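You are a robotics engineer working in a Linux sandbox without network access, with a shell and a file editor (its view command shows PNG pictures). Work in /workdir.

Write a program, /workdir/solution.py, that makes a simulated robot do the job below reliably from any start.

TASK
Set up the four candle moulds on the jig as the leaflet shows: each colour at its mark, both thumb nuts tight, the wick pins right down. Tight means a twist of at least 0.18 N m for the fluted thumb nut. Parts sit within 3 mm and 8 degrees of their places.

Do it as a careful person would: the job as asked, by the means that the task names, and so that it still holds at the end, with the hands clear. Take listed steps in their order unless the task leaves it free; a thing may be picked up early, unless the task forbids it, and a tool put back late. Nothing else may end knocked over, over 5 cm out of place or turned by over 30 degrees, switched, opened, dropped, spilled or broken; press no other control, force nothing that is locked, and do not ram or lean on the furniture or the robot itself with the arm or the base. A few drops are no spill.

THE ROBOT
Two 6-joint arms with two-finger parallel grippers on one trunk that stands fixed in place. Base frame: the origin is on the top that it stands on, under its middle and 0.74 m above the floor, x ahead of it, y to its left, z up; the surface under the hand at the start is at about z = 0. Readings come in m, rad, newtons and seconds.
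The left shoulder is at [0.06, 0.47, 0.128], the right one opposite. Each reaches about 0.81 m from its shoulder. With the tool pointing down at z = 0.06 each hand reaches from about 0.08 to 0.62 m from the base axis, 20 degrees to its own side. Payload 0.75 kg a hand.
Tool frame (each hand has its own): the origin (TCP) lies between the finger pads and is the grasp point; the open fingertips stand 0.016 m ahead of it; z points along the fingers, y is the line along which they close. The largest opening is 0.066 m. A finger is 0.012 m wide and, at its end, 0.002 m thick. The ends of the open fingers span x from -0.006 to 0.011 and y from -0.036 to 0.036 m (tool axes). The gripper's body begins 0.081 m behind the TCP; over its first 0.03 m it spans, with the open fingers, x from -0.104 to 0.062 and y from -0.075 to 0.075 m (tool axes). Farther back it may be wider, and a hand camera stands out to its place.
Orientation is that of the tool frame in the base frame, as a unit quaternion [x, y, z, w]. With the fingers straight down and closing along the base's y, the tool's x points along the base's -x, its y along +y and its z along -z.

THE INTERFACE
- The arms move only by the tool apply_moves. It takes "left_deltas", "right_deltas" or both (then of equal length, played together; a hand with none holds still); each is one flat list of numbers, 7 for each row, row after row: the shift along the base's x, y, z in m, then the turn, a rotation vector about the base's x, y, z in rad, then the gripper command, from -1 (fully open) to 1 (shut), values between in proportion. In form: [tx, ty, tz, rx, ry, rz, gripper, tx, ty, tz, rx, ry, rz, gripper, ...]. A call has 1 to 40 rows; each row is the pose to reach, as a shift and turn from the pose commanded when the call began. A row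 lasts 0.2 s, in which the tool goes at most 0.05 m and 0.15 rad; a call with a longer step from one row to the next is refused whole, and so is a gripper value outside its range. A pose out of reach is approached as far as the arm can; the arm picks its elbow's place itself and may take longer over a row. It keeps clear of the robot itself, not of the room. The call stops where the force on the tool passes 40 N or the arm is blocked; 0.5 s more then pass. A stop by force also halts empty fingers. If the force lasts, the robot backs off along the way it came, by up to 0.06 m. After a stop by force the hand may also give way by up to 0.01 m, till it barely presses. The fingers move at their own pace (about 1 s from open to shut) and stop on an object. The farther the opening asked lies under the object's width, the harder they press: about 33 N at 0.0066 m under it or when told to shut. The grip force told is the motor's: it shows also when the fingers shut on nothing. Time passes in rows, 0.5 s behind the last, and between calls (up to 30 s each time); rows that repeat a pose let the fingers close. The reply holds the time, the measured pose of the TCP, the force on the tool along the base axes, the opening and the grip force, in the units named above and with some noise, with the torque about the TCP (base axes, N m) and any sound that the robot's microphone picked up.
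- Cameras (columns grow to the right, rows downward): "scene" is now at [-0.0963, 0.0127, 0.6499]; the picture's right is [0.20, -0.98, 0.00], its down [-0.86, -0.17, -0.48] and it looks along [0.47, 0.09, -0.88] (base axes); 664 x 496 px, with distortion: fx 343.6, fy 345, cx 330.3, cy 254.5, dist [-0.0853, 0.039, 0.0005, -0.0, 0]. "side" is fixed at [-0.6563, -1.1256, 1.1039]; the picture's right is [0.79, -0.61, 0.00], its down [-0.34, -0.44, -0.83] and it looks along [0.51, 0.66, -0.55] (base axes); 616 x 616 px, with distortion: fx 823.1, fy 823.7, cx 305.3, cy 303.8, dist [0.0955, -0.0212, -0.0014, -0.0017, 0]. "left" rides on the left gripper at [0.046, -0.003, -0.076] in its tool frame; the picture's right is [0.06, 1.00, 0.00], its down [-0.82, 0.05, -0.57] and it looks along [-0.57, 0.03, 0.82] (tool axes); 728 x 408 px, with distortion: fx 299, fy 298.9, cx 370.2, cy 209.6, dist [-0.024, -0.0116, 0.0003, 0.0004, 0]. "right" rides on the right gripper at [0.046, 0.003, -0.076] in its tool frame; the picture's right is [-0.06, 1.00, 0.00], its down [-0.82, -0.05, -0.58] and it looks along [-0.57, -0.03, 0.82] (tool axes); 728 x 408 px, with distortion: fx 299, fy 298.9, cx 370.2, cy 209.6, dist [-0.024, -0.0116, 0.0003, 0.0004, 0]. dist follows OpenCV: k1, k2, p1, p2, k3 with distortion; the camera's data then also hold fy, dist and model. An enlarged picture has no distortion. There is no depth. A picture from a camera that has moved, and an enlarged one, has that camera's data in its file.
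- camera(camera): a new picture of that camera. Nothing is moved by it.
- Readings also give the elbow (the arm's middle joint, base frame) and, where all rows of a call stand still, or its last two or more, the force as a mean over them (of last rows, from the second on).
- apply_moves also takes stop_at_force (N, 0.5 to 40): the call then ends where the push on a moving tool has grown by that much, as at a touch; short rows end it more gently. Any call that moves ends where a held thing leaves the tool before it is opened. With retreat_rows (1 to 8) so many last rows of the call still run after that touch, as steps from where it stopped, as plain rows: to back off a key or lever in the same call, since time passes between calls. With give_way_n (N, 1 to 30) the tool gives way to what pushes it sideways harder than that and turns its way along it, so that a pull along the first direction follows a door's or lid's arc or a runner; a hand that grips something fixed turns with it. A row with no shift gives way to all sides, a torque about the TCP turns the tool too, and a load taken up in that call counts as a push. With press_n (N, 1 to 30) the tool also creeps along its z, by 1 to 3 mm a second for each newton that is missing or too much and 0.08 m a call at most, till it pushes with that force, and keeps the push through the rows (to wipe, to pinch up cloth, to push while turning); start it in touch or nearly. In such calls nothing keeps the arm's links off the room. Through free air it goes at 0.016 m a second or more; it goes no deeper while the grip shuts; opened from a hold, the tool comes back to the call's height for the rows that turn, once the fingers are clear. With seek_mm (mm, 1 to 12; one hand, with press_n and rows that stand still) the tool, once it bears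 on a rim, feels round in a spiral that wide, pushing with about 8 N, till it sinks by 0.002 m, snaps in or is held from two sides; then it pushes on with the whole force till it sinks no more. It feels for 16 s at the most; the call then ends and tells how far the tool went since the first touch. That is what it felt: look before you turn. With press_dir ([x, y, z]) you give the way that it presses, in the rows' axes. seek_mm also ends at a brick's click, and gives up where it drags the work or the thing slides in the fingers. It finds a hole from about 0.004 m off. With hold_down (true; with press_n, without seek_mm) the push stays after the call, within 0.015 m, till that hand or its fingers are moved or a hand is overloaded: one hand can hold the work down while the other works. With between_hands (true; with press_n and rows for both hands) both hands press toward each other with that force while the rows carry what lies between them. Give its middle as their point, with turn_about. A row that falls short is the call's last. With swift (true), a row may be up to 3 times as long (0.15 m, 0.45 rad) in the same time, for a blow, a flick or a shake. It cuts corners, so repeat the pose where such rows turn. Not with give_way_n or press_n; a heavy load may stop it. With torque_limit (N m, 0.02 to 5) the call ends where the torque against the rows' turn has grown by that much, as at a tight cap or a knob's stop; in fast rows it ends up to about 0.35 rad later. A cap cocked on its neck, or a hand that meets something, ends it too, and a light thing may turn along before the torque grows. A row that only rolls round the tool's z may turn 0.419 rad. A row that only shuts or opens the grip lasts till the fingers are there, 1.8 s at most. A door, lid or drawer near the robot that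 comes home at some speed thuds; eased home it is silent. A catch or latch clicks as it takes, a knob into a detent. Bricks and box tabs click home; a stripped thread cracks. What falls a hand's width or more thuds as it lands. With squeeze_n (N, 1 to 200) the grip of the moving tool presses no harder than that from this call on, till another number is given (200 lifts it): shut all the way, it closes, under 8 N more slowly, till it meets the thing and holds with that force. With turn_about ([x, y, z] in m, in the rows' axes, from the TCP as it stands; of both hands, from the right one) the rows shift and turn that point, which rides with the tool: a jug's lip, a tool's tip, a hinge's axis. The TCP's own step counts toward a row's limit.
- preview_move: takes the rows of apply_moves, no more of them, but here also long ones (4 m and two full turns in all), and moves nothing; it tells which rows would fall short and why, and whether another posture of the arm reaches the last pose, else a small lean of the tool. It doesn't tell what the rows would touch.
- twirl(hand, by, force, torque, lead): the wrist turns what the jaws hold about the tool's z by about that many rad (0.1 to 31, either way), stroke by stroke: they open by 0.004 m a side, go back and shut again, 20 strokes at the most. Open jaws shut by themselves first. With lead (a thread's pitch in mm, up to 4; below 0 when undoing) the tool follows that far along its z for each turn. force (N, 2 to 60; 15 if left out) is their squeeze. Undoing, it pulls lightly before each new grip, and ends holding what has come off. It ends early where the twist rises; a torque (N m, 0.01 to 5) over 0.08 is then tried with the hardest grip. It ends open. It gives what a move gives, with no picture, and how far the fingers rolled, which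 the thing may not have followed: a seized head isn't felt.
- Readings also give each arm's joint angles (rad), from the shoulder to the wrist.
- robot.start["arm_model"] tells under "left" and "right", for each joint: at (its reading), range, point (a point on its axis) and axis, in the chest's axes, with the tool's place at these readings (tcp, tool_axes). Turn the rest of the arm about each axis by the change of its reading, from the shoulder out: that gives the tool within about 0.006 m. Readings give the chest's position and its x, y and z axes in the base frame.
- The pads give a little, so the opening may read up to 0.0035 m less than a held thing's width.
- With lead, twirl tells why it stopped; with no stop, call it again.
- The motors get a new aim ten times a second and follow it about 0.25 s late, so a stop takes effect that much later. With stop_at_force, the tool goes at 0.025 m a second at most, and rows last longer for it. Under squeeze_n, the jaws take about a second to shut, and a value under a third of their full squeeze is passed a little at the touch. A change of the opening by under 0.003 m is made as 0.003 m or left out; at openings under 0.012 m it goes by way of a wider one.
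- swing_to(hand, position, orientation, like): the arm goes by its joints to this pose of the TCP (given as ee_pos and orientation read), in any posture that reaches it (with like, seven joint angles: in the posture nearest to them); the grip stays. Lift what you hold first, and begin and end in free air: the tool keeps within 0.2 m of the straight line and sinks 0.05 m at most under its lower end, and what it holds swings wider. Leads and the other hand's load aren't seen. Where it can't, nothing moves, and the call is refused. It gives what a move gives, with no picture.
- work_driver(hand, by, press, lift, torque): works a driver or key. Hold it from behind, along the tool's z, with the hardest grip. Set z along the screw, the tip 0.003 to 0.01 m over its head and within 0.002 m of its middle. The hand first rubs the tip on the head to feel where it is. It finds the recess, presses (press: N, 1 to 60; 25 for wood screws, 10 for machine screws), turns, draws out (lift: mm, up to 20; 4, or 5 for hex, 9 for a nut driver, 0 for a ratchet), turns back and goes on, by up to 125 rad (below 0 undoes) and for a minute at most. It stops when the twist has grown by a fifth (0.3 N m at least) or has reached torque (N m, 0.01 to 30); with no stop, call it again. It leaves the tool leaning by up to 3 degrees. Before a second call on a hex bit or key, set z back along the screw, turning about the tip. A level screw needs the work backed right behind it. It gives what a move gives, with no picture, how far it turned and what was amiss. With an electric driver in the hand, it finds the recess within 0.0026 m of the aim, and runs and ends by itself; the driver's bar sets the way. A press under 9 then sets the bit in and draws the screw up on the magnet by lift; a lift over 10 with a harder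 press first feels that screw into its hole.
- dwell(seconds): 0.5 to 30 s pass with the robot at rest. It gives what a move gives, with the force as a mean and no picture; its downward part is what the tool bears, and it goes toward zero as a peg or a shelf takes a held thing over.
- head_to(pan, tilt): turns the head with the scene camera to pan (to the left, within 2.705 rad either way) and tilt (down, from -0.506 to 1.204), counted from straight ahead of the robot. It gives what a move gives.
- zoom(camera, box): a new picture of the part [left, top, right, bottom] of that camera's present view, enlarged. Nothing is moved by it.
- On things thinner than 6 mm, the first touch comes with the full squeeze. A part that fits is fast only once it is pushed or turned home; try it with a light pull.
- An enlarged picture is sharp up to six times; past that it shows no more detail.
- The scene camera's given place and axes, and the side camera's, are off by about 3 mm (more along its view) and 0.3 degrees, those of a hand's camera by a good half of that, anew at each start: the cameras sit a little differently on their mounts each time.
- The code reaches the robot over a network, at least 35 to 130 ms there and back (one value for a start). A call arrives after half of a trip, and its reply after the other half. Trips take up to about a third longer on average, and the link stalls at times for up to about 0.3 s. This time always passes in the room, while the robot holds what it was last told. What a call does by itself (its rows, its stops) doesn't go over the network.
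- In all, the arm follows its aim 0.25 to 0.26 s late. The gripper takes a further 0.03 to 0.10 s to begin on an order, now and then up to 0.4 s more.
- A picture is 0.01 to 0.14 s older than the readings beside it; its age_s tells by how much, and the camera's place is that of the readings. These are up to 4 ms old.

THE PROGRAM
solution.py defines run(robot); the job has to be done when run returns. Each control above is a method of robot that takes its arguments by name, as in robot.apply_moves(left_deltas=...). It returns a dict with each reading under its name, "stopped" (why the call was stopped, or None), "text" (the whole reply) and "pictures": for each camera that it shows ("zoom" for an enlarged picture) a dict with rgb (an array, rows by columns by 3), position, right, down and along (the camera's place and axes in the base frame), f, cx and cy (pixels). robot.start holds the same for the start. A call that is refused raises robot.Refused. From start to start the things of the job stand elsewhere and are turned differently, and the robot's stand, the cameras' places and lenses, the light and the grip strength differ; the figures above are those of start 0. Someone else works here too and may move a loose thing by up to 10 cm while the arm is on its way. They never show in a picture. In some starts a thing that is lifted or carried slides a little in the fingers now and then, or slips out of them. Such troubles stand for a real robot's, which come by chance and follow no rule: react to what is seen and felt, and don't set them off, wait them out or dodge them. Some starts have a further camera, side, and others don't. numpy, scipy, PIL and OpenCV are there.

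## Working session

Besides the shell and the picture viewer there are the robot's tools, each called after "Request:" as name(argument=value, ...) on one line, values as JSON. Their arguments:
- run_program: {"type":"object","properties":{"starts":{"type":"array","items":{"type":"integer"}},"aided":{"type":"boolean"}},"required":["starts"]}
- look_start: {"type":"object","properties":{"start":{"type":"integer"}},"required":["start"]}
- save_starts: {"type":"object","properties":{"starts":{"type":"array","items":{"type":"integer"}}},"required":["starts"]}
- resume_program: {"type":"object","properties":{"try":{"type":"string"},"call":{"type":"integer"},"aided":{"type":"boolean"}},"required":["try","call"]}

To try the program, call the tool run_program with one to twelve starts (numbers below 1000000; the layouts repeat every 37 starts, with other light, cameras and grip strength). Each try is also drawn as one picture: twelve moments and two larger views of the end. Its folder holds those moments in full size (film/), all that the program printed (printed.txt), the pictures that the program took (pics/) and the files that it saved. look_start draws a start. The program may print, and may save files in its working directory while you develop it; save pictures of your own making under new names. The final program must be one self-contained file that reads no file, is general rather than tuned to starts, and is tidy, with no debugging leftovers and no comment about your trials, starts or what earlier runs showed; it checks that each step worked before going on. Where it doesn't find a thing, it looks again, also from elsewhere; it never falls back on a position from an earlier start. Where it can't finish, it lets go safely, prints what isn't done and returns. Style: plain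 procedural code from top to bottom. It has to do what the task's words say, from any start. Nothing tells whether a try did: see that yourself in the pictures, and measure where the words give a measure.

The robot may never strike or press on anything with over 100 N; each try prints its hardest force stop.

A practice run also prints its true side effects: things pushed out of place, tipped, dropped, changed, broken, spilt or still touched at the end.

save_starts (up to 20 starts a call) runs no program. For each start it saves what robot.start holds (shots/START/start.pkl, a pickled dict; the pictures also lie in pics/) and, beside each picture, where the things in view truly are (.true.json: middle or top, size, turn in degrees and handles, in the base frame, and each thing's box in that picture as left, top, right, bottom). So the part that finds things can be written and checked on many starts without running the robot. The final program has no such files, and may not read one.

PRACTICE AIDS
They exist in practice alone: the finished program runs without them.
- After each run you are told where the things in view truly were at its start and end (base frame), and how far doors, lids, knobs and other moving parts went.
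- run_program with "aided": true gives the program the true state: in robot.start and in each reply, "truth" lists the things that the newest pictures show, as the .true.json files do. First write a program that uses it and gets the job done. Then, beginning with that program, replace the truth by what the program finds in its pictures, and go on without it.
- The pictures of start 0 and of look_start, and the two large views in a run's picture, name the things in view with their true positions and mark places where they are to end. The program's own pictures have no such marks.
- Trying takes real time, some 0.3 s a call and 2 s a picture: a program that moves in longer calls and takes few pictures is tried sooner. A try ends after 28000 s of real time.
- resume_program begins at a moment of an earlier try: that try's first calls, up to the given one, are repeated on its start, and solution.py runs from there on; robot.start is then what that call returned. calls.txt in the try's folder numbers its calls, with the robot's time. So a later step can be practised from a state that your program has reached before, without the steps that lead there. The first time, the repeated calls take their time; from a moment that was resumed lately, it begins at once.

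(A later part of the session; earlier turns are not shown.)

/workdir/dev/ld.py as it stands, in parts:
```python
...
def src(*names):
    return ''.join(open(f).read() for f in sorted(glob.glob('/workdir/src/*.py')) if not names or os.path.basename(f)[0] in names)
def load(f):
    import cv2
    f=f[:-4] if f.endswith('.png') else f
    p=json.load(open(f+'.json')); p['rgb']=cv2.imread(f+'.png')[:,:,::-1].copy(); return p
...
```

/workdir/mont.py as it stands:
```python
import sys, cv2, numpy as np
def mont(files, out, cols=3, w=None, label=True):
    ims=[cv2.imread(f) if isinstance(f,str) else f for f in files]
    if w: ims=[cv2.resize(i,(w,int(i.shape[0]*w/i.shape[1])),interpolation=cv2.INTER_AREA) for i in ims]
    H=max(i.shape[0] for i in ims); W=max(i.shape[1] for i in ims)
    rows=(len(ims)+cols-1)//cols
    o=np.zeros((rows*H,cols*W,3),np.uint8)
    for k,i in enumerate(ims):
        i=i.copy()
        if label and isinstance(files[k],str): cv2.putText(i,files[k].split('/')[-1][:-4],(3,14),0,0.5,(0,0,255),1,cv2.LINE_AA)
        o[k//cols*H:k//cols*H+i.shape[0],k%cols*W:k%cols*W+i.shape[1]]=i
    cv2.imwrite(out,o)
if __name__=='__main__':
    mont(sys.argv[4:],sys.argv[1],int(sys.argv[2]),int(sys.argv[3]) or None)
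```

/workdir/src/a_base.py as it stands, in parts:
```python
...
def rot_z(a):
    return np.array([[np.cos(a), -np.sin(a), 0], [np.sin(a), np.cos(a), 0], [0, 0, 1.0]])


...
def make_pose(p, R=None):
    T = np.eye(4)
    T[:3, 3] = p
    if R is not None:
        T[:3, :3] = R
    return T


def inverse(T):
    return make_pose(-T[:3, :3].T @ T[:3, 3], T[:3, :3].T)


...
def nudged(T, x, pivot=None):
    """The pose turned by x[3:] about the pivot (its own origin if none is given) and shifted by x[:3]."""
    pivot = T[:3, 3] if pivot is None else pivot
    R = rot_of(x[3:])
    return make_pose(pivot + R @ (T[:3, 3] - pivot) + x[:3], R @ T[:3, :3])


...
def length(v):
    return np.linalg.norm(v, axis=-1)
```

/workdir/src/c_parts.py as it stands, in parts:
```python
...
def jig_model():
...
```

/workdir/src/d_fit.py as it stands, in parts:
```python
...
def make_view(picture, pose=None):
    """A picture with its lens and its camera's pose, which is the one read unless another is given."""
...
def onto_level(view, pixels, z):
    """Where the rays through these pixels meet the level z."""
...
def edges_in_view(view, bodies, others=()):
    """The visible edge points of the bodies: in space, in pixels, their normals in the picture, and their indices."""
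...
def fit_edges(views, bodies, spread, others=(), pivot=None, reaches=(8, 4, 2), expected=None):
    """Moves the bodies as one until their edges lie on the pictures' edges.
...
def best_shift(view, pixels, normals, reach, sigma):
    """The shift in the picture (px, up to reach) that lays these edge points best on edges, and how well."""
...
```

```bash
cd /workdir; cat src/d_fit.py; cat dev/kin.py dev/xlib.py dev/xmove.py dev/ld.py
```

```text
# ---------------------------------------------------------------- pictures and model fitting

def make_view(picture, pose=None):
    """A picture with its lens and its camera's pose, which is the one read unless another is given."""
    u, _, vt = np.linalg.svd(np.c_[picture["right"], picture["down"], picture["along"]])
    read = make_pose(picture["position"], u @ vt)
    return {"rgb": np.asarray(picture["rgb"], np.float32), "read": read, "pose": read if pose is None else pose,
            "f": np.array([picture["f"], picture.get("fy", picture["f"])]),
            "centre": np.array([picture["cx"], picture["cy"]]),
            "dist": np.array(picture.get("dist", np.zeros(5)), float), "cache": {}}


def project(view, points):
    """Pixels of points of the base frame; those behind the camera land far outside the picture."""
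    local = carry(inverse(view["pose"]), points)
    xy = local[..., :2] / np.maximum(local[..., 2:], 1e-4)
    x, y = xy[..., 0], xy[..., 1]
    r2 = np.minimum(x * x + y * y, 3.0)
    k1, k2, p1, p2 = view["dist"][:4]
    s = 1 + k1 * r2 + k2 * r2 * r2
    bent = np.stack([x * s + 2 * p1 * x * y + p2 * (r2 + 2 * x * x), y * s + p1 * (r2 + 2 * y * y) + 2 * p2 * x * y], -1)
    return bent * view["f"] + view["centre"]


def onto_level(view, pixels, z):
    """Where the rays through these pixels meet the level z."""
    K = np.array([[view["f"][0], 0, view["centre"][0]], [0, view["f"][1], view["centre"][1]], [0, 0, 1]])
    xy = cv2.undistortPoints(np.array(pixels, float).reshape(-1, 1, 2), K, view["dist"])[:, 0]
    rays = np.c_[xy, np.ones(len(xy))] @ view["pose"][:3, :3].T
    eye = view["pose"][:3, 3]
    return eye + rays * (z - eye[2]) / np.minimum(rays[:, 2:], -1e-3)


def in_frame(view, pixels, margin=3):
    size = np.array(view["rgb"].shape[1::-1])
    return ((pixels > margin) & (pixels < size - 1 - margin)).all(-1)


def span_inside(planes, points, rays):
    """The stretch of each ray (0 at its point, 1 at the eye) that lies inside a convex body."""
    rate = rays @ planes[:, :3].T
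    t = (planes[:, 3] - points @ planes[:, :3].T) / np.where(np.abs(rate) < 1e-12, 1e-12, rate)
    return np.where(rate < -1e-12, t, -9).max(1), np.where(rate >= -1e-12, t, 9).min(1)


def unhidden(eye, points, bodies):
    """Which points the eye sees past the bodies, each a (model, pose)."""
    seen = np.ones(len(points), bool)
    for model, pose in bodies:
        back = inverse(pose)
        for planes, hole in model["solids"]:
            index = np.flatnonzero(seen)
            local = carry(back, points[index])
            rays = carry(back, eye) - local
            first, last = span_inside(planes, local, rays)
            first, last = np.maximum(first, 0), np.minimum(last, 1)
            blocked = last > first
            if hole is not None and blocked.any():
                into, out = span_inside(hole, local, rays)
                blocked &= (into > first) | (out < last)
            seen[index[blocked]] = False
    return seen


def outline(model, pose, eye):
    """Points and tangents of a model's edges in the base frame, with its cylinders' outlines as the eye sees them."""
    points, tangents = [model["points"]], [model["tangents"]]
    local = carry(inverse(pose), eye)
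    for x, y, r, z0, z1 in model["barrels"]:
        toward = np.arctan2(local[1] - y, local[0] - x)
        spread = np.arccos(min(1, r / max(1e-6, np.hypot(local[0] - x, local[1] - y))))
        count = max(2, int((z1 - z0) / (2.17 * MM)))
        z = z0 + (z1 - z0) * (np.arange(count) + 0.75) / (count + 0.5)
        for a in (toward - spread, toward + spread):
            points.append(np.c_[np.full(count, x + r * np.cos(a)), np.full(count, y + r * np.sin(a)), z])
            tangents.append(np.tile([0, 0, 1.0], (count, 1)))
    return carry(pose, np.vstack(points)), np.vstack(tangents) @ pose[:3, :3].T


def edges_in_view(view, bodies, others=()):
    """The visible edge points of the bodies: in space, in pixels, their normals in the picture, and their indices."""
    eye = view["pose"][:3, 3]
    parts = [outline(model, pose, eye) for model, pose in bodies]
    points, tangents = np.vstack([p[0] for p in parts]), np.vstack([p[1] for p in parts])
    index = np.flatnonzero(in_frame(view, project(view, points)))
    index = index[unhidden(eye, points[index], list(bodies) + list(others))]
    points = points[index]
    pixels = project(view, points)
    along = project(view, points + 1e-4 * tangents[index]) - pixels
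    along /= length(along)[:, None] + 1e-12
    return points, pixels, np.c_[-along[:, 1], along[:, 0]], index


def smoothed(view, sigma):
    if sigma not in view["cache"]:
        view["cache"][sigma] = cv2.GaussianBlur(40 * np.log(view["rgb"] + 40), (0, 0), sigma)
    return view["cache"][sigma]


def sample(image, pixels):
    return cv2.remap(image, pixels.astype(np.float32), None, cv2.INTER_LINEAR, borderMode=cv2.BORDER_REPLICATE)


def edge_peaks(view, pixels, normals, reach):
    """Across each edge point, the places (px) and the strengths of the colour steps within reach."""
    offsets = np.arange(-np.ceil(reach) - 2, np.ceil(reach) + 2.5)
    across = pixels[:, None] + offsets[None, :, None] * normals[:, None]
    along = np.c_[normals[:, 1], -normals[:, 0]][:, None]
    profile = sum(sample(smoothed(view, 0.8), across + k * along) for k in (-2, -1, 0, 1, 2)) / 5
    step = length(profile[:, 2:] - profile[:, :-2]) / 2
    a, b, c = step[:, :-2], step[:, 1:-1], step[:, 2:]
    peak = (b >= a) & (b > c)
    place = offsets[2:-2] + np.where(peak, 0.5 * (a - c) / np.minimum(a - 2 * b + c, -1e-6), 0)
    return place, np.where(peak, b * b / (b * b + 1.2 ** 2), 0)


def pixel_rates(view, points, normals, pivot):
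    """How far each edge point moves along its normal (px) for each shift of its body and turn about the pivot."""
    here = project(view, points)
    rate = np.stack([((project(view, points + 1e-5 * e) - here) * normals).sum(1) for e in np.eye(3)], 1) / 1e-5
    return np.c_[rate, np.cross(points - pivot, rate)]


def fit_edges(views, bodies, spread, others=(), pivot=None, reaches=(8, 4, 2), expected=None):
    """Moves the bodies as one until their edges lie on the pictures' edges.

    spread gives how far they may be off (shift, then turn about the pivot) from where they are, or from where the
    motion expected puts them. Returns the motion, the share of edge points that found an edge, and the covariance.
    """
    pivot = bodies[0][1][:3, 3] if pivot is None else pivot
    prior = np.diag(1 / np.square(spread)) if np.ndim(spread) == 1 else np.linalg.inv(spread)
    anchor = make_pose(pivot) if expected is None else expected @ make_pose(pivot)
    motion, share, weight = np.eye(4), 0.0, prior
    for reach in reaches:
        moved = [(model, motion @ pose) for model, pose in bodies]
        found = [edges_in_view(view, moved, others) for view in views]
        found = [(view,) + f for view, f in zip(views, found) if len(f[0]) > 3]
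        if not found:
            return motion, 0.0, np.linalg.inv(prior)
        centre = carry(motion, pivot)
        J = np.vstack([pixel_rates(view, points, normals, centre) for view, points, _, normals, _ in found])
        peaks = [edge_peaks(view, pixels, normals, reach) for view, _, pixels, normals, _ in found]
        place, strength = np.vstack([p[0] for p in peaks]), np.vstack([p[1] for p in peaks])
        off, x = gap(motion @ make_pose(pivot), anchor), np.zeros(6)
        for width in np.geomspace(reach / 2, max(0.6, reach / 5), 6):
            fit = strength * np.exp(-0.5 * np.square((place - (J @ x)[:, None]) / width))
            w = fit.sum(1) / (fit.sum(1) + 0.25) / max(1.0, width) ** 2 / 4
            aim = (fit * place).sum(1) / (fit.sum(1) + 1e-9)
            weight = J.T @ (J * w[:, None]) + prior
            x = np.linalg.solve(weight, J.T @ (w * aim) - prior @ off)
        share = np.mean(((np.abs(place - (J @ x)[:, None]) < 1.2) * strength).max(1) > 0.25)
        motion = nudged(motion, x, centre)
    return motion, share, np.linalg.inv(weight)


def edge_energy(view, sigma):
    """For each pixel, its colour gradient as a doubled-angle vector that saturates at clear edges."""
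    if ("energy", sigma) not in view["cache"]:
        image = smoothed(view, sigma)
        gx, gy = cv2.Sobel(image, -1, 1, 0, scale=sigma / 8), cv2.Sobel(image, -1, 0, 1, scale=sigma / 8)
        xx, yy, xy = (gx * gx).sum(2), (gy * gy).sum(2), (gx * gy).sum(2)
        view["cache"]["energy", sigma] = np.dstack([xx - yy, 2 * xy]) / (xx + yy + 2.5 ** 2)[..., None]
    return view["cache"]["energy", sigma]


def best_shift(view, pixels, normals, reach, sigma):
    """The shift in the picture (px, up to reach) that lays these edge points best on edges, and how well."""
    energy = np.pad(edge_energy(view, sigma), ((reach, reach), (reach, reach), (0, 0)))
    doubled = np.c_[normals[:, 0] ** 2 - normals[:, 1] ** 2, 2 * normals[:, 0] * normals[:, 1]].astype(np.float32)
    stride, size = max(1, int(sigma)), 2 * reach + 1
    score = np.zeros(energy[:size:stride, :size:stride, 0].shape, np.float32)
    for (u, v), d in zip(np.rint(pixels).astype(int), doubled):
        score += np.maximum(energy[v:v + size:stride, u:u + size:stride] @ d, 0)
    row, column = np.unravel_index(score.argmax(), score.shape)
    return np.array([column, row]) * stride - reach, score.max() / max(len(pixels), 20)


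import numpy as np
from scipy.spatial.transform import Rotation as Rot
np.set_printoptions(precision=4, suppress=True, linewidth=200)
UP, FORE, TOOL, BEND = 0.30594, 0.300, 0.1997, 0.1974
SH={'left':np.array([0.06,0.47,0.128]),'right':np.array([0.06,-0.47,0.128])}
def Rz(a): c,s=np.cos(a),np.sin(a); return np.array([[c,-s,0],[s,c,0],[0,0,1.]])
def Ry(a): c,s=np.cos(a),np.sin(a); return np.array([[c,0,s],[0,1.,0],[-s,0,c]])
def Rx(a): c,s=np.cos(a),np.sin(a); return np.array([[1.,0,0],[0,c,-s],[0,s,c]])
def joints(h,r):
    q=np.array(r[h+'_joint angles'])[[0,1,3,4,5,6]]
    return q*([-1,1,1,-1,1,-1] if h=='left' else 1)
def fk(h,q,jac=False):
    A=Rz(q[0]); B=A@Ry(q[1]+q[2]); C=B@Rz(q[3]); D=C@Ry(q[4]); E=D@Rz(q[5])
    s=SH[h]; e=s+A@Ry(q[1]+BEND)[:,2]*UP; w=e+B[:,2]*FORE; p=w+E[:,2]*TOOL
    if not jac: return p,E
    ax=np.array([[0,0,1.],A[:,1],A[:,1],B[:,2],C[:,1],E[:,2]]); pt=np.array([s,s,e,w,w,w])
    return p,E,np.vstack([np.cross(ax,p-pt).T,ax.T])
def ik(h,p,R,q6=0):
    w=p-R[:,2]*TOOL-SH[h]; a=np.arctan2(w[1],w[0]); r=np.hypot(w[0],w[1]); d=np.linalg.norm(w)
    c=(d*d-UP*UP-FORE*FORE)/(2*UP*FORE); el=np.arccos(np.clip(c,-1,1))
    s=np.arctan2(r,w[2])-np.arctan2(FORE*np.sin(el),UP+FORE*np.cos(el))
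    M=(Rz(a)@Ry(s+el)).T@R
    t=np.arctan2(M[2,1],-M[2,0])
    return np.array([a,s-BEND,el+BEND,np.arctan2(M[1,2],M[0,2]),np.arccos(M[2,2]),t])
import numpy as np, cv2, pickle, time
from scipy.spatial.transform import Rotation as Rot
np.set_printoptions(precision=4, suppress=True, linewidth=200)
DOWN=np.diag([-1.,1,-1])
LOG=[]
S={}
def note(tag,r,**k):
    d={a:b for a,b in r.items() if a not in('pictures',)}
    d['tag']=tag; d.update(k); d['n']=S['n']
    d['cams']={c:{a:b for a,b in p.items() if a!='rgb'} for c,p in r['pictures'].items()}
    d['cmd']={h:(S['cmd'][h][0].copy(),S['cmd'][h][1].copy()) for h in S['cmd']}
    LOG.append(d)
def call(name,tag='',**k):
    S['n']+=1
    r=getattr(S['robot'],name)(**k)
    if 'left_ee_pos' in r: S['r']=r
    note(tag or name,r)
    return r
def begin(robot):
    S['robot']=robot; S['r']=robot.start; S['n']=0
    S['cmd']={h:pose(h) for h in('left','right')}; S['g']={'left':-1,'right':-1}
    note('start',robot.start)
def pose(h):
    return np.array(S['r'][h+'_ee_pos']),Rot.from_quat(S['r'][h+'_orientation']).as_matrix()
def rz(d): return Rot.from_euler('z',d,degrees=True).as_matrix()
def ry(d): return Rot.from_euler('y',d,degrees=True).as_matrix()
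def rx(d): return Rot.from_euler('x',d,degrees=True).as_matrix()
def go(h,p,R=None,g=None,step=0.04,hold=0,tag='go',**k):
    p0,R0=S['cmd'][h]
    if R is None: R=R0
    if g is not None: S['g'][h]=g
    dp=np.array(p)-p0; w=Rot.from_matrix(R@R0.T).as_rotvec()
    n=int(max(1,np.ceil(np.linalg.norm(dp)/step),np.ceil(np.linalg.norm(w)/0.14)))
    rows=[list(dp*(i+1)/n)+list(w*(i+1)/n)+[S['g'][h]] for i in range(n)]
    rows+=[rows[-1]]*hold
    S['cmd'][h]=(np.array(p,float),R)
    r=call('apply_moves',tag,**{h+'_deltas':[float(v) for x in rows for v in x]},**k)
    if r['stopped']: print('STOP',r['stopped'])
    return r
def err(h):
    p,R=pose(h); p0,R0=S['cmd'][h]
    return (p-p0)*1000,np.degrees(Rot.from_matrix(R@R0.T).as_rotvec())
def proj(p, X):
    d=np.array(X)-p['position']
    x=d@p['right']/(d@p['along']); y=d@p['down']/(d@p['along'])
    k=p.get('dist',[0]*5); r=x*x+y*y; s=1+k[0]*r+k[1]*r*r
    return p['cx']+p['f']*x*s, p['cy']+p.get('fy',p['f'])*y*s
def zoom_at(cam,p,X,w,tag='zoom'):
    u,v=proj(p,X); H,W=p['rgb'].shape[:2]; hh=w*H/W
    l=np.clip(u-w/2,0,W-w); t=np.clip(v-hh/2,0,H-hh)
    return call('zoom',tag,camera=cam,box=[int(l),int(t),int(l+w),int(t+hh)])
def finish():
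    pickle.dump(LOG,open('log.pkl','wb'))
def goq(h,q1,g=None,hold=0,tag='goq'):
    p0,R0=S['cmd'][h]; q0=S.setdefault('q',{}).get(h)
    q0=ik(h,p0,R0)
    if g is not None: S['g'][h]=g
    n=1
    while True:
        P=[fk(h,q0+(q1-q0)*i/n) for i in range(n+1)]
        if all(np.linalg.norm(a[0]-b[0])<0.047 and Rot.from_matrix(a[1]@b[1].T).magnitude()<0.145 for a,b in zip(P,P[1:])): break
        n+=1
    P=P[1:]+[P[-1]]*hold
    while P:
        p0,R0=S['cmd'][h]; part=P[:18]; P=P[18:]
        rows=[list(p-p0)+list(Rot.from_matrix(R@R0.T).as_rotvec())+[S['g'][h]] for p,R in part]
        S['cmd'][h]=part[-1]
        r=call('apply_moves',tag,**{h+'_deltas':[float(v) for x in rows for v in x]})
        if r['stopped']: print('STOP',r['stopped'])
    return r
def att(phi,beta=0): return rz(phi)@ry(-beta)@DOWN
def gop(h,p,phi,beta=0,**k):
    q=ik(h,np.array(p,float),att(phi,beta))
    if q[2]<0.35 or q[1]>1.2 or q[4]>2.19 or abs(q[5])>3.0: print('skip',h,p,phi,beta,q); return None
    return goq(h,q,**k)
import sys, json, glob, pickle, os
def src(*names):
    return ''.join(open(f).read() for f in sorted(glob.glob('/workdir/src/*.py')) if not names or os.path.basename(f)[0] in names)
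def load(f):
    import cv2
    f=f[:-4] if f.endswith('.png') else f
    p=json.load(open(f+'.json')); p['rgb']=cv2.imread(f+'.png')[:,:,::-1].copy(); return p
def draw(view,bodies,others=(),s=1,col=(0,0,255),img=None):
    import cv2, numpy as np, __main__ as M
    if img is None: img=cv2.resize(np.clip(view['rgb'],0,255).astype(np.uint8)[:,:,::-1],None,fx=s,fy=s,interpolation=cv2.INTER_CUBIC)
    _,px,_,_=M.edges_in_view(view,bodies,others)
    for u,v in px: cv2.circle(img,(int(((u+.5)*s-.5)*16),int(((v+.5)*s-.5)*16)),12,col,-1,cv2.LINE_AA,4)
    return img
sys.path.insert(0,'/workdir')
from mont import mont
```

```bash
cd /workdir; cat dev/e3.py dev/h1.py dev/h2.py dev/a2.py mont.py; ls runs runs/005_start0 runs/005_start0/pics | head -150
```

```text
def both(ql,qr,tag):
    k={}
    for h,q in(('left',ql),('right',qr)):
        p0,R0=S['cmd'][h]; p,R=fk(h,q); S['cmd'][h]=(p,R)
        k[h+'_deltas']=[float(v) for v in list(p-p0)+list(Rot.from_matrix(R@R0.T).as_rotvec())+[S['g'][h]]]
    return call('apply_moves',tag,**k)
def run(robot):
    begin(robot); t0=time.time()
    T=robot.start['truth']; T=T['things'] if isinstance(T,dict) else T
    pins=[t['centre'] for t in T if t['name']=='wick pin']
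    J=np.array([pins[0][0]-0.136,max(p[1] for p in pins)+0.251,0])
    gop('left',[0.27,0.47,0.3],0); gop('right',[0.27,-0.47,0.3],0)
    sc=call('camera',camera='scene')['pictures']['scene']
    if abs(J[1]-0.05)<0.01 and J[0]<0.25:
        h='right'
        for g in(-1,-0.3,0.4,1):
            go(h,S['cmd'][h][0],g=g); call('camera',camera=h); print(g,S['r'][h+'_width'])
        gop('left',J+[0,0.13,0.2],-90)
        for phi in(-170,-140,-110,-90,-60,-30,0,30,60,90):
            gop('left',J+[0,0.13,0.2],phi); call('camera',camera='left')
            zoom_at('scene',sc,J+[0,0.13,0.28],210); zoom_at('side',robot.start['pictures']['side'],J+[0,0.13,0.28],170)
    else:
        for P in([0.3,0.2,0.2],[0.26,0.02+0.12,0.26],[0.45,0.4,0.15]):
            gop('left',P,-60); gop('right',np.array(P)*[1,-1,1],60)
            q={h:ik(h,*S['cmd'][h]) for h in('left','right')}
            w=np.array([1,1,-1,1,1,1.])
            for a in(0,30,30,32,35,40,0,-30,-32,-35,-40,-40,0,30):
                both(q['left']+w*a*1e-3,q['right']+w*a*1e-3,'fr')
    print('time',time.time()-t0,t0)
    finish()
from ld import *
exec(src('a','b','c','d'))
import kin
np.set_printoptions(precision=2,suppress=True,linewidth=200)
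JIG=jig_model(); out=[]; ims=[]
for run,J in[('003_start0',(.24,.05)),('004_start0',(.24,.05)),('004_start18',(.24,0)),('004_start12',(.29,0))]:
    L=[d for d in pickle.load(open(f'../runs/{run}/log.pkl','rb'))]
    fs=sorted(f for f in glob.glob(f'../runs/{run}/pics/*.png') if f.endswith(('left.png','right.png')) and '/000_' not in f)
    idx=[i for i,d in enumerate(L) if d['tag']=='camera' and 'scene' not in d['cams']]
    for f,i in zip(fs,idx):
        h=f.split('_')[-1][:-4]; v=make_view(load(f)); T=make_pose([*J,0]); eye=v['pose'][:3,3]
        rd=[d for d in L[:i] if 'left_ee_pos' in d][-1]
        best=None
        for roll in range(-6,7,2):
            v['pose']=v['read']@make_pose([0,0,0],rot_z(roll*DEG))
            P,px,nr,_=edges_in_view(v,[(JIG,T)])
            if len(P)<50: continue
            sh,sc=best_shift(v,px,nr,44,2.0)
            a=onto_level(v,[px.mean(0)],.016)[0]-eye; b=onto_level(v,[px.mean(0)+sh],.016)[0]-eye
            w=np.cross(b/length(b),a/length(a))
            if best is None or sc>best[0]: best=(sc,nudged(v['pose'],np.r_[0,0,0,w]))
        if best is None: continue
        v['pose']=best[1]
        M,share,cov=fit_edges([v],[(JIG,T)],[.02]*3+[.1]*3,pivot=eye,reaches=(16,12,8,6,4,2,2))
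        v['pose']=inverse(M)@v['pose']
        Tr=make_pose(rd[h+'_ee_pos'],Rotation.from_quat(rd[h+'_orientation']).as_matrix()); Tt=v['pose']@inverse(v['read'])@Tr
        print(run,f[-13:],'%.2f %.2f'%(best[0],share),gap(Tt,Tr)*np.r_[[1000]*3,[57.3]*3],kin.joints(h,rd),np.sqrt(np.diag(cov))*np.r_[[1000]*3,[57.3]*3])
        out.append((run,h,f,share,kin.joints(h,rd),Tr,Tt,v['read'],v['pose'],cov)); ims.append(draw(v,[(JIG,T)]))
pickle.dump(out,open('h1.pkl','wb'))
mont(ims[9:24],'../pics/a.png',3,660)
from ld import *
exec(src('a'))
import kin
np.set_printoptions(precision=2,suppress=True,linewidth=200)
O=pickle.load(open('h1.pkl','rb'))
def basis(h,q,Tr,C,which):
    p,R,J=kin.fk(h,q,True); d=C[:3,3]-Tr[:3,3]
    def sk(v): return np.array([[0,-v[2],v[1]],[v[2],0,-v[0]],[-v[1],v[0],0]])
    A=np.eye(6); A[:3,3:]=-sk(d)   # tcp twist -> camera twist
    cols=[];sig=[]
    Rc=C[:3,:3]; E=np.zeros((6,6)); E[:3,:3]=Rc; E[3:,3:]=Rc; cols.append(E); sig+=[.002]*3+[.003]*3
    if 'j' in which: cols.append(A@J); sig+=[.03]*6
    if 't' in which: cols.append(A[:,:3]); sig+=[.005]*3
    if 'r' in which: cols.append(A[:,3:]); sig+=[.04]*3
    if 'b' in which:
        B=np.eye(6); B[:3,3:]=-sk(C[:3,3]-kin.SH[h]); cols.append(B); sig+=[.003]*3+[.02]*3
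    if 's' in which:
        w=p-R[:,2]*.15; r2=np.hypot(*(w-kin.SH[h])[:2]); cols.append(A@J[:,1:2]*(r2-.45)); cols.append(A@J[:,2:3]*(np.sin(q[1]+q[2])-1)); cols.append(A@J[:,4:5]*(J[2,4]));cols.append(A@J[:,3:4]*(J[2,3])); sig+=[.05,.05,.1,.1]
    if 'g' in which:
        cm=p-R[:,2]*.12-R[:,0]*.03
        for k in(3,4): cols.append(A@J[:,k:k+1]*np.cross(J[3:,k],cm-(p-R[:,2]*kin.TOOL))[2]); sig+=[.2]
    if 'k' in which: cols.append((A@J)*(q-q0)); sig+=[.01]*6
    return np.hstack(cols),np.array(sig)
for which in['j','tr','jt','jr','jtr','jb','jtrs','jtrg','jtrsg','jtrk','jtrsgk','jbsg']:
    line=which.ljust(7)
    for s in('start0','start18','start12'):
        for h in('left','right'):
            D=[o for o in O if o[0].endswith(s) and o[1]==h]; q0=np.mean([o[4] for o in D],0)
            Bs=[basis(h,o[4],o[5],o[7],which) for o in D]; sig=Bs[0][1]
            Y=[gap(o[8],o[7]) for o in D]; Ws=[np.linalg.inv(o[9]+np.diag([.0002]*3+[.001]*3)**2) for o in D]
            res=[]
            for k in range(len(D)):
                H=np.diag(1/sig**2)+sum(b[0].T@W@b[0] for i,(b,W) in enumerate(zip(Bs,Ws)) if i!=k); x=np.linalg.solve(H,sum(b[0].T@W@y for i,(b,W,y) in enumerate(zip(Bs,Ws,Y)) if i!=k))
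                e=Y[k]-Bs[k][0]@x; e[:3]+=np.cross(e[3:],D[k][5][:3,3]-D[k][7][:3,3]); res.append(e)
            res=np.array(res); line+=' | %.2f %.2f'%(np.sqrt((res[:,:3]**2).sum(1).mean())*1000,np.sqrt((res[:,3:]**2).sum(1).mean())*57.3)
            if which=='jtr': print(s,h,x[:3]*1000,x[3:6]*57.3,x[6:12]*57.3,x[12:15]*1000,x[15:]*57.3)
    print(line)
from kin import *
import pickle
np.set_printoptions(precision=1,linewidth=220)
def fine(h,d):
    q=joints(h,d); p,R,J=fk(h,q,True); Rr=Rot.from_quat(d[h+'_orientation']).as_matrix()
    e=np.r_[np.array(d[h+'_ee_pos'])-p,Rot.from_matrix(Rr@R.T).as_rotvec()]
    W=np.diag([1/.0001**2]*3+[1/.0007**2]*3); return q+np.linalg.solve(J.T@W@J+np.eye(6)/.0006**2,J.T@W@e),e
for s in(2,6,7):
    L=[d for d in pickle.load(open(f'../runs/005_start{s}/log.pkl','rb')) if d['tag']=='fr']
    for h in('left','right'):
        print(s,h,np.mean([fine(h,d)[1] for d in L],0)*1000)
        for k in range(3):
            E=np.array([(ik(h,*d['cmd'][h])-fine(h,d)[0])*1000*[1,1,-1,1,1,1] for d in L[14*k:14*k+14]])
            if s==2 and h=='left' and k==0: print(E)
            print('  centre',(E[[1,5,13]].mean(0)+E[[7,10]].mean(0))/2,'half',(E[[1,5,13]].mean(0)-E[[7,10]].mean(0))/2)
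import sys, cv2, numpy as np
def mont(files, out, cols=3, w=None, label=True):
    ims=[cv2.imread(f) if isinstance(f,str) else f for f in files]
    if w: ims=[cv2.resize(i,(w,int(i.shape[0]*w/i.shape[1])),interpolation=cv2.INTER_AREA) for i in ims]
    H=max(i.shape[0] for i in ims); W=max(i.shape[1] for i in ims)
    rows=(len(ims)+cols-1)//cols
    o=np.zeros((rows*H,cols*W,3),np.uint8)
    for k,i in enumerate(ims):
        i=i.copy()
        if label and isinstance(files[k],str): cv2.putText(i,files[k].split('/')[-1][:-4],(3,14),0,0.5,(0,0,255),1,cv2.LINE_AA)
        o[k//cols*H:k//cols*H+i.shape[0],k%cols*W:k%cols*W+i.shape[1]]=i
    cv2.imwrite(out,o)
if __name__=='__main__':
    mont(sys.argv[4:],sys.argv[1],int(sys.argv[2]),int(sys.argv[3]) or None)
runs:
002_start0
003_start0
004_start0
004_start12
004_start18
005_start0
005_start2
005_start6
005_start7

runs/005_start0:
calls.txt
film
film.png
log.pkl
pics
printed.txt
solution.py

runs/005_start0/pics:
000_left.json
000_left.png
000_right.json
000_right.png
000_scene.json
000_scene.png
000_side.json
000_side.png
004_scene.json
004_scene.png
006_right.json
006_right.png
008_right.json
008_right.png
010_right.json
010_right.png
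012_right.json
012_right.png
016_left.json
016_left.png
017_zoom.json
017_zoom.png
018_zoom.json
018_zoom.png
020_left.json
020_left.png
021_zoom.json
021_zoom.png
022_zoom.json
022_zoom.png
025_left.json
025_left.png
026_zoom.json
026_zoom.png
027_zoom.json
027_zoom.png
029_left.json
029_left.png
030_zoom.json
030_zoom.png
031_zoom.json
031_zoom.png
033_left.json
033_left.png
034_zoom.json
034_zoom.png
035_zoom.json
035_zoom.png
038_left.json
038_left.png
039_zoom.json
039_zoom.png
040_zoom.json
040_zoom.png
042_left.json
042_left.png
043_zoom.json
043_zoom.png
044_zoom.json
044_zoom.png
046_left.json
046_left.png
047_zoom.json
047_zoom.png
048_zoom.json
048_zoom.png
051_left.json
051_left.png
052_zoom.json
052_zoom.png
053_zoom.json
053_zoom.png
055_left.json
055_left.png
056_zoom.json
056_zoom.png
057_zoom.json
057_zoom.png
```

View /workdir/start0/pics/000_scene.png

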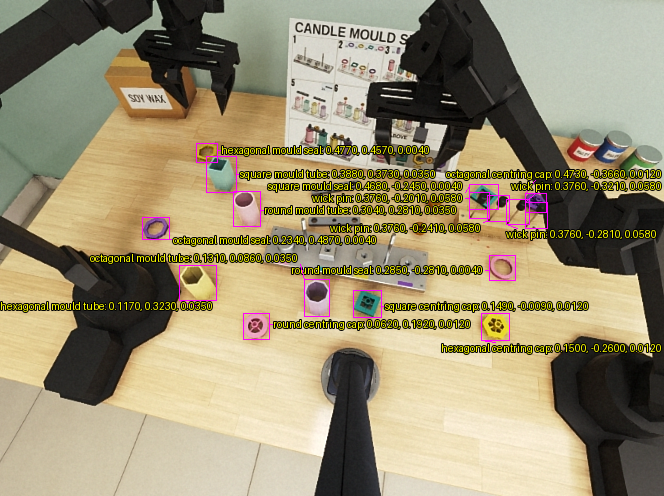

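```bash
cd /workdir; P=runs/005_start0/pics; python3 mont.py pics/a.png 3 660 $P/017_zoom.png $P/026_zoom.png $P/034_zoom.png $P/043_zoom.png $P/052_zoom.png $P/056_zoom.png $P/018_zoom.png $P/035_zoom.png $P/053_zoom.png; python3 mont.py pics/b.png 2 728 $P/006_right.png $P/008_right.png $P/010_right.png $P/012_right.png $P/016_left.png $P/029_left.png
```

```text
(no output)
```

View /workdir/pics/a.png

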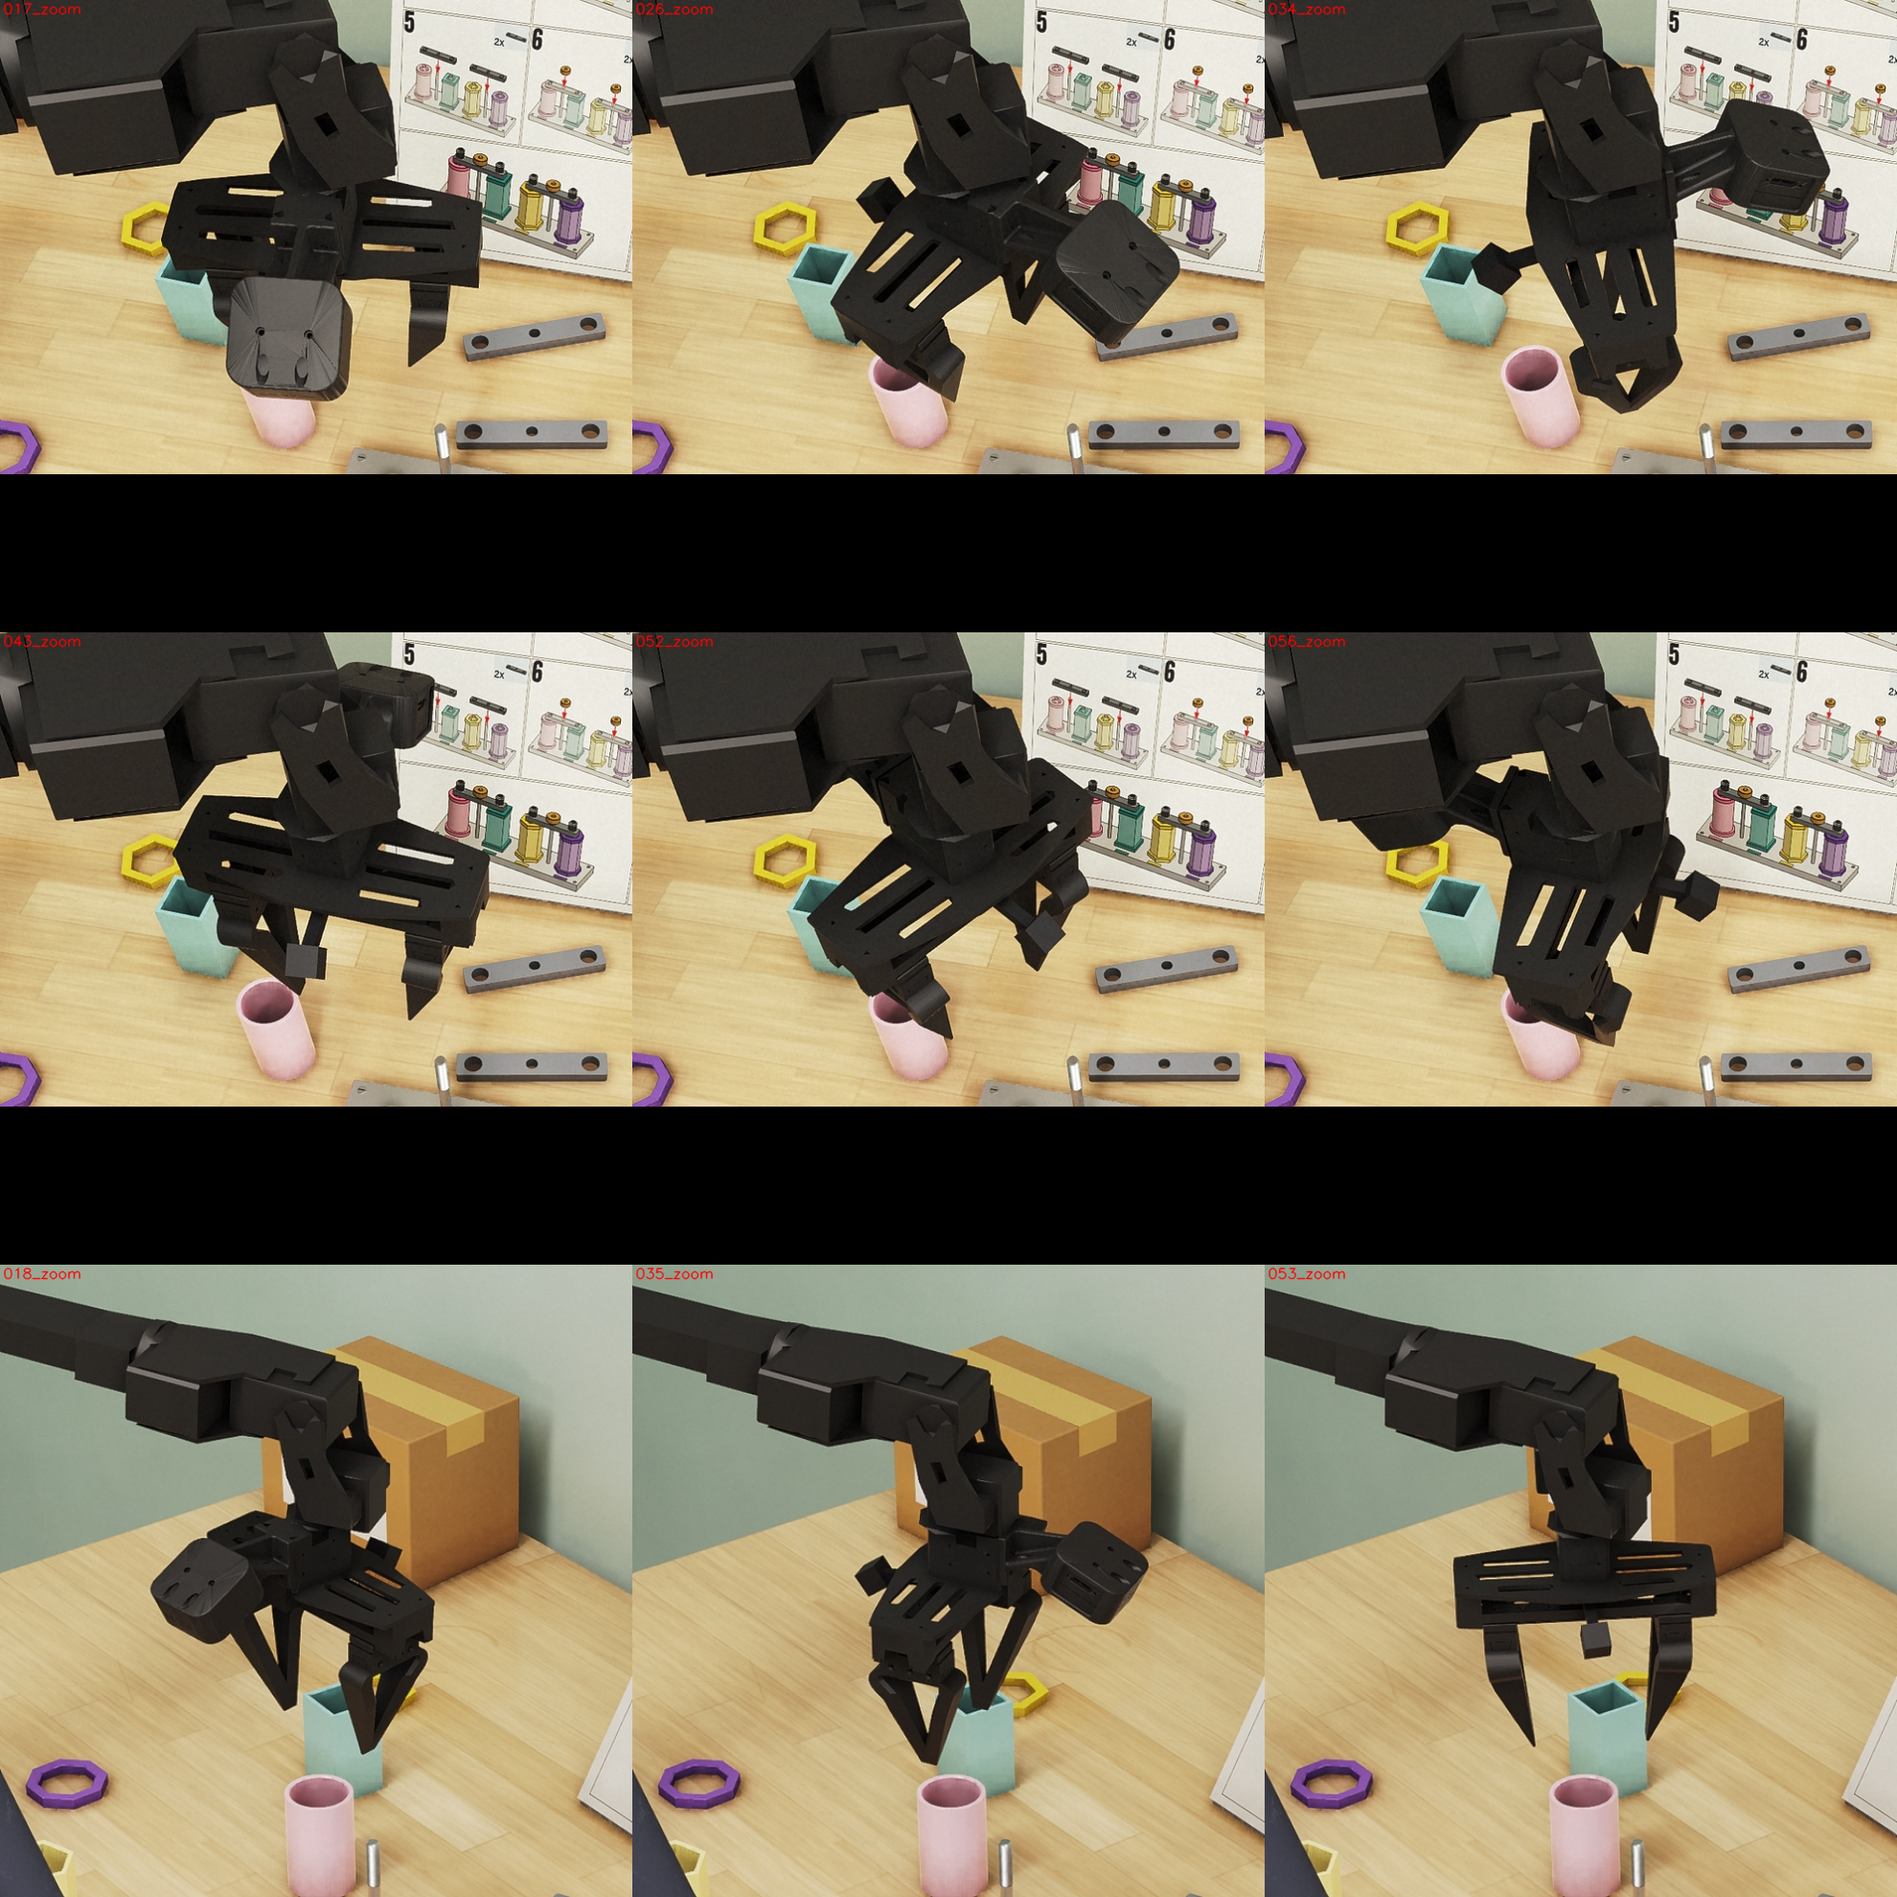

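View /workdir/pics/b.png

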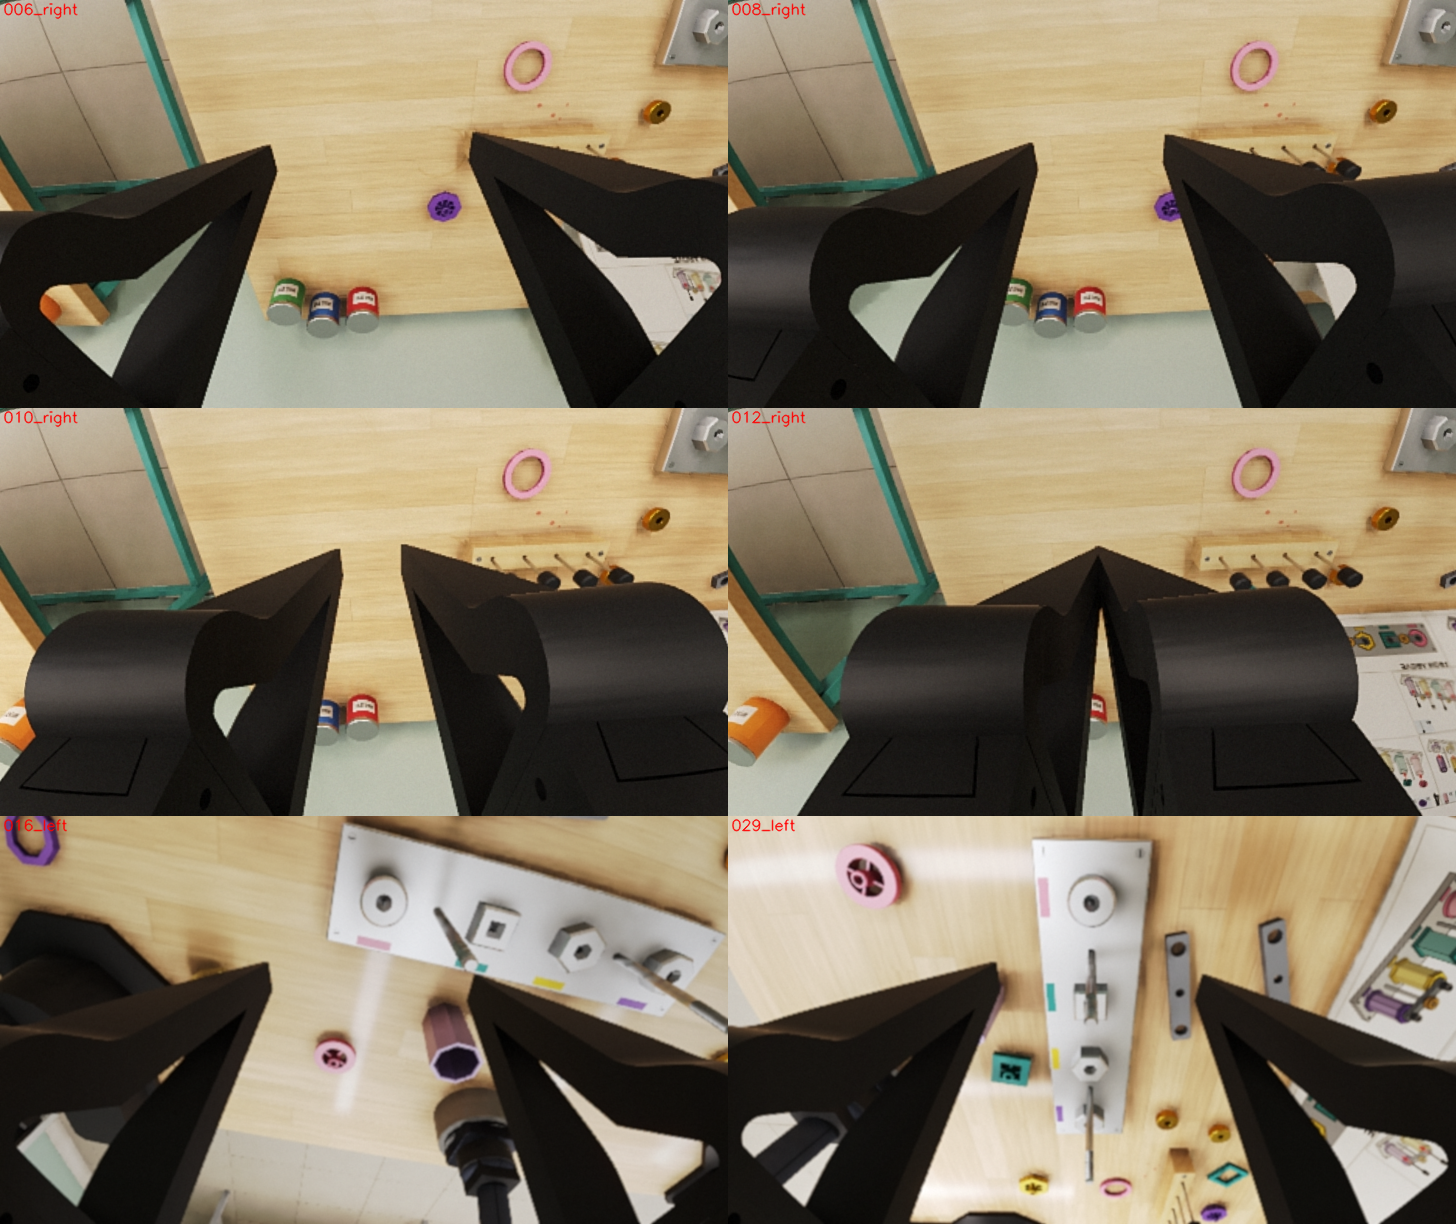

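```bash
cd /workdir/dev; cat > g1.py <<'E'
from ld import *
exec(src('a','b','c','d'))
import kin
np.set_printoptions(precision=2,suppress=True,linewidth=200)
JIG=jig_model(); T=make_pose([.24,.05,0]); P='../runs/005_start0/pics/'
L=pickle.load(open('../runs/005_start0/log.pkl','rb'))
def locate(v,reach=44):
    eye=v['pose'][:3,3]; best=None
    for roll in range(-6,7,2):
        v['pose']=v['read']@make_pose([0,0,0],rot_z(roll*DEG))
        Q,px,nr,_=edges_in_view(v,[(JIG,T)])
        if len(Q)<50: continue
        sh,sc=best_shift(v,px,nr,reach,2.0)
        a=onto_level(v,[px.mean(0)],.016)[0]-eye; b=onto_level(v,[px.mean(0)+sh],.016)[0]-eye
        w=np.cross(b/length(b),a/length(a))
        if best is None or sc>best[0]: best=(sc,nudged(v['pose'],np.r_[0,0,0,w]))
    v['pose']=best[1]
    M,share,cov=fit_edges([v],[(JIG,T)],[.02]*3+[.1]*3,pivot=eye,reaches=(16,12,8,6,4,2,2))
    v['pose']=inverse(M)@v['pose']; return share
C={}
for n,f in(('scene','004_scene'),('side','000_side')):
    v=make_view(load(P+f)); M,share,cov=fit_edges([v],[(JIG,T)],[.003]*3+[.005]*3,pivot=v['pose'][:3,3],reaches=(6,4,2,2)); C[n]=inverse(M); print(n,share,gap(C[n]@v['pose'],v['pose'])*1000)
fs=sorted(glob.glob(P+'*.png')); fs=[f for f in fs if int(os.path.basename(f)[:3])>=16]
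idx=[i for i,d in enumerate(L) if d['tag']=='camera' and 'left' in d['cams']]
out=[]
for k,i in enumerate(idx):
    rd=[d for d in L[:i] if 'left_ee_pos' in d][-1]; v=make_view(load(fs[3*k])); s=locate(v)
    Tr=make_pose(rd['left_ee_pos'],Rotation.from_quat(rd['left_orientation']).as_matrix()); Tt=v['pose']@inverse(v['read'])@Tr
    print(k,'%.2f'%s,gap(Tt,Tr)*np.r_[[1000]*3,[57.3]*3])
    for j,n in((1,'scene'),(2,'side')):
        z=make_view(load(fs[3*k+j])); z['pose']=inverse(Tt)@C[n]@z['pose']; out.append((n,s,z))
pickle.dump(out,open('g1.pkl','wb'))
E
python3 g1.py
```

```text
scene 0.8708586883029074 [-0.3   0.15 -2.16  1.27  3.08  0.43]
side 0.8579310344827586 [ 1.02  1.82 -0.1   1.18 -0.96  1.44]
0 0.78 [ 5.24 -1.25 -5.54  1.39 -1.58 -1.76]
1 0.49 [ 3.86 -1.43 -4.67  1.73 -1.99 -1.7 ]
2 0.78 [ 3.24 -0.56 -4.72  1.56 -2.07 -1.8 ]
3 0.79 [ 2.82 -0.62 -3.83  1.73 -2.07 -1.8 ]
4 0.76 [ 2.02 -0.57 -4.04  1.7  -2.02 -1.82]
5 0.55 [ 1.46 -1.78 -3.99  1.75 -2.12 -1.86]
6 0.80 [ 0.66 -2.37 -4.14  1.7  -2.1  -1.9 ]
7 0.78 [-0.71 -3.04 -3.75  1.57 -2.63 -2.03]
8 0.88 [ 1.22 -4.27 -3.97  1.74 -2.29 -2.01]
9 0.85 [ 5.36 -7.45 -3.95  2.64 -1.13 -1.95]
```

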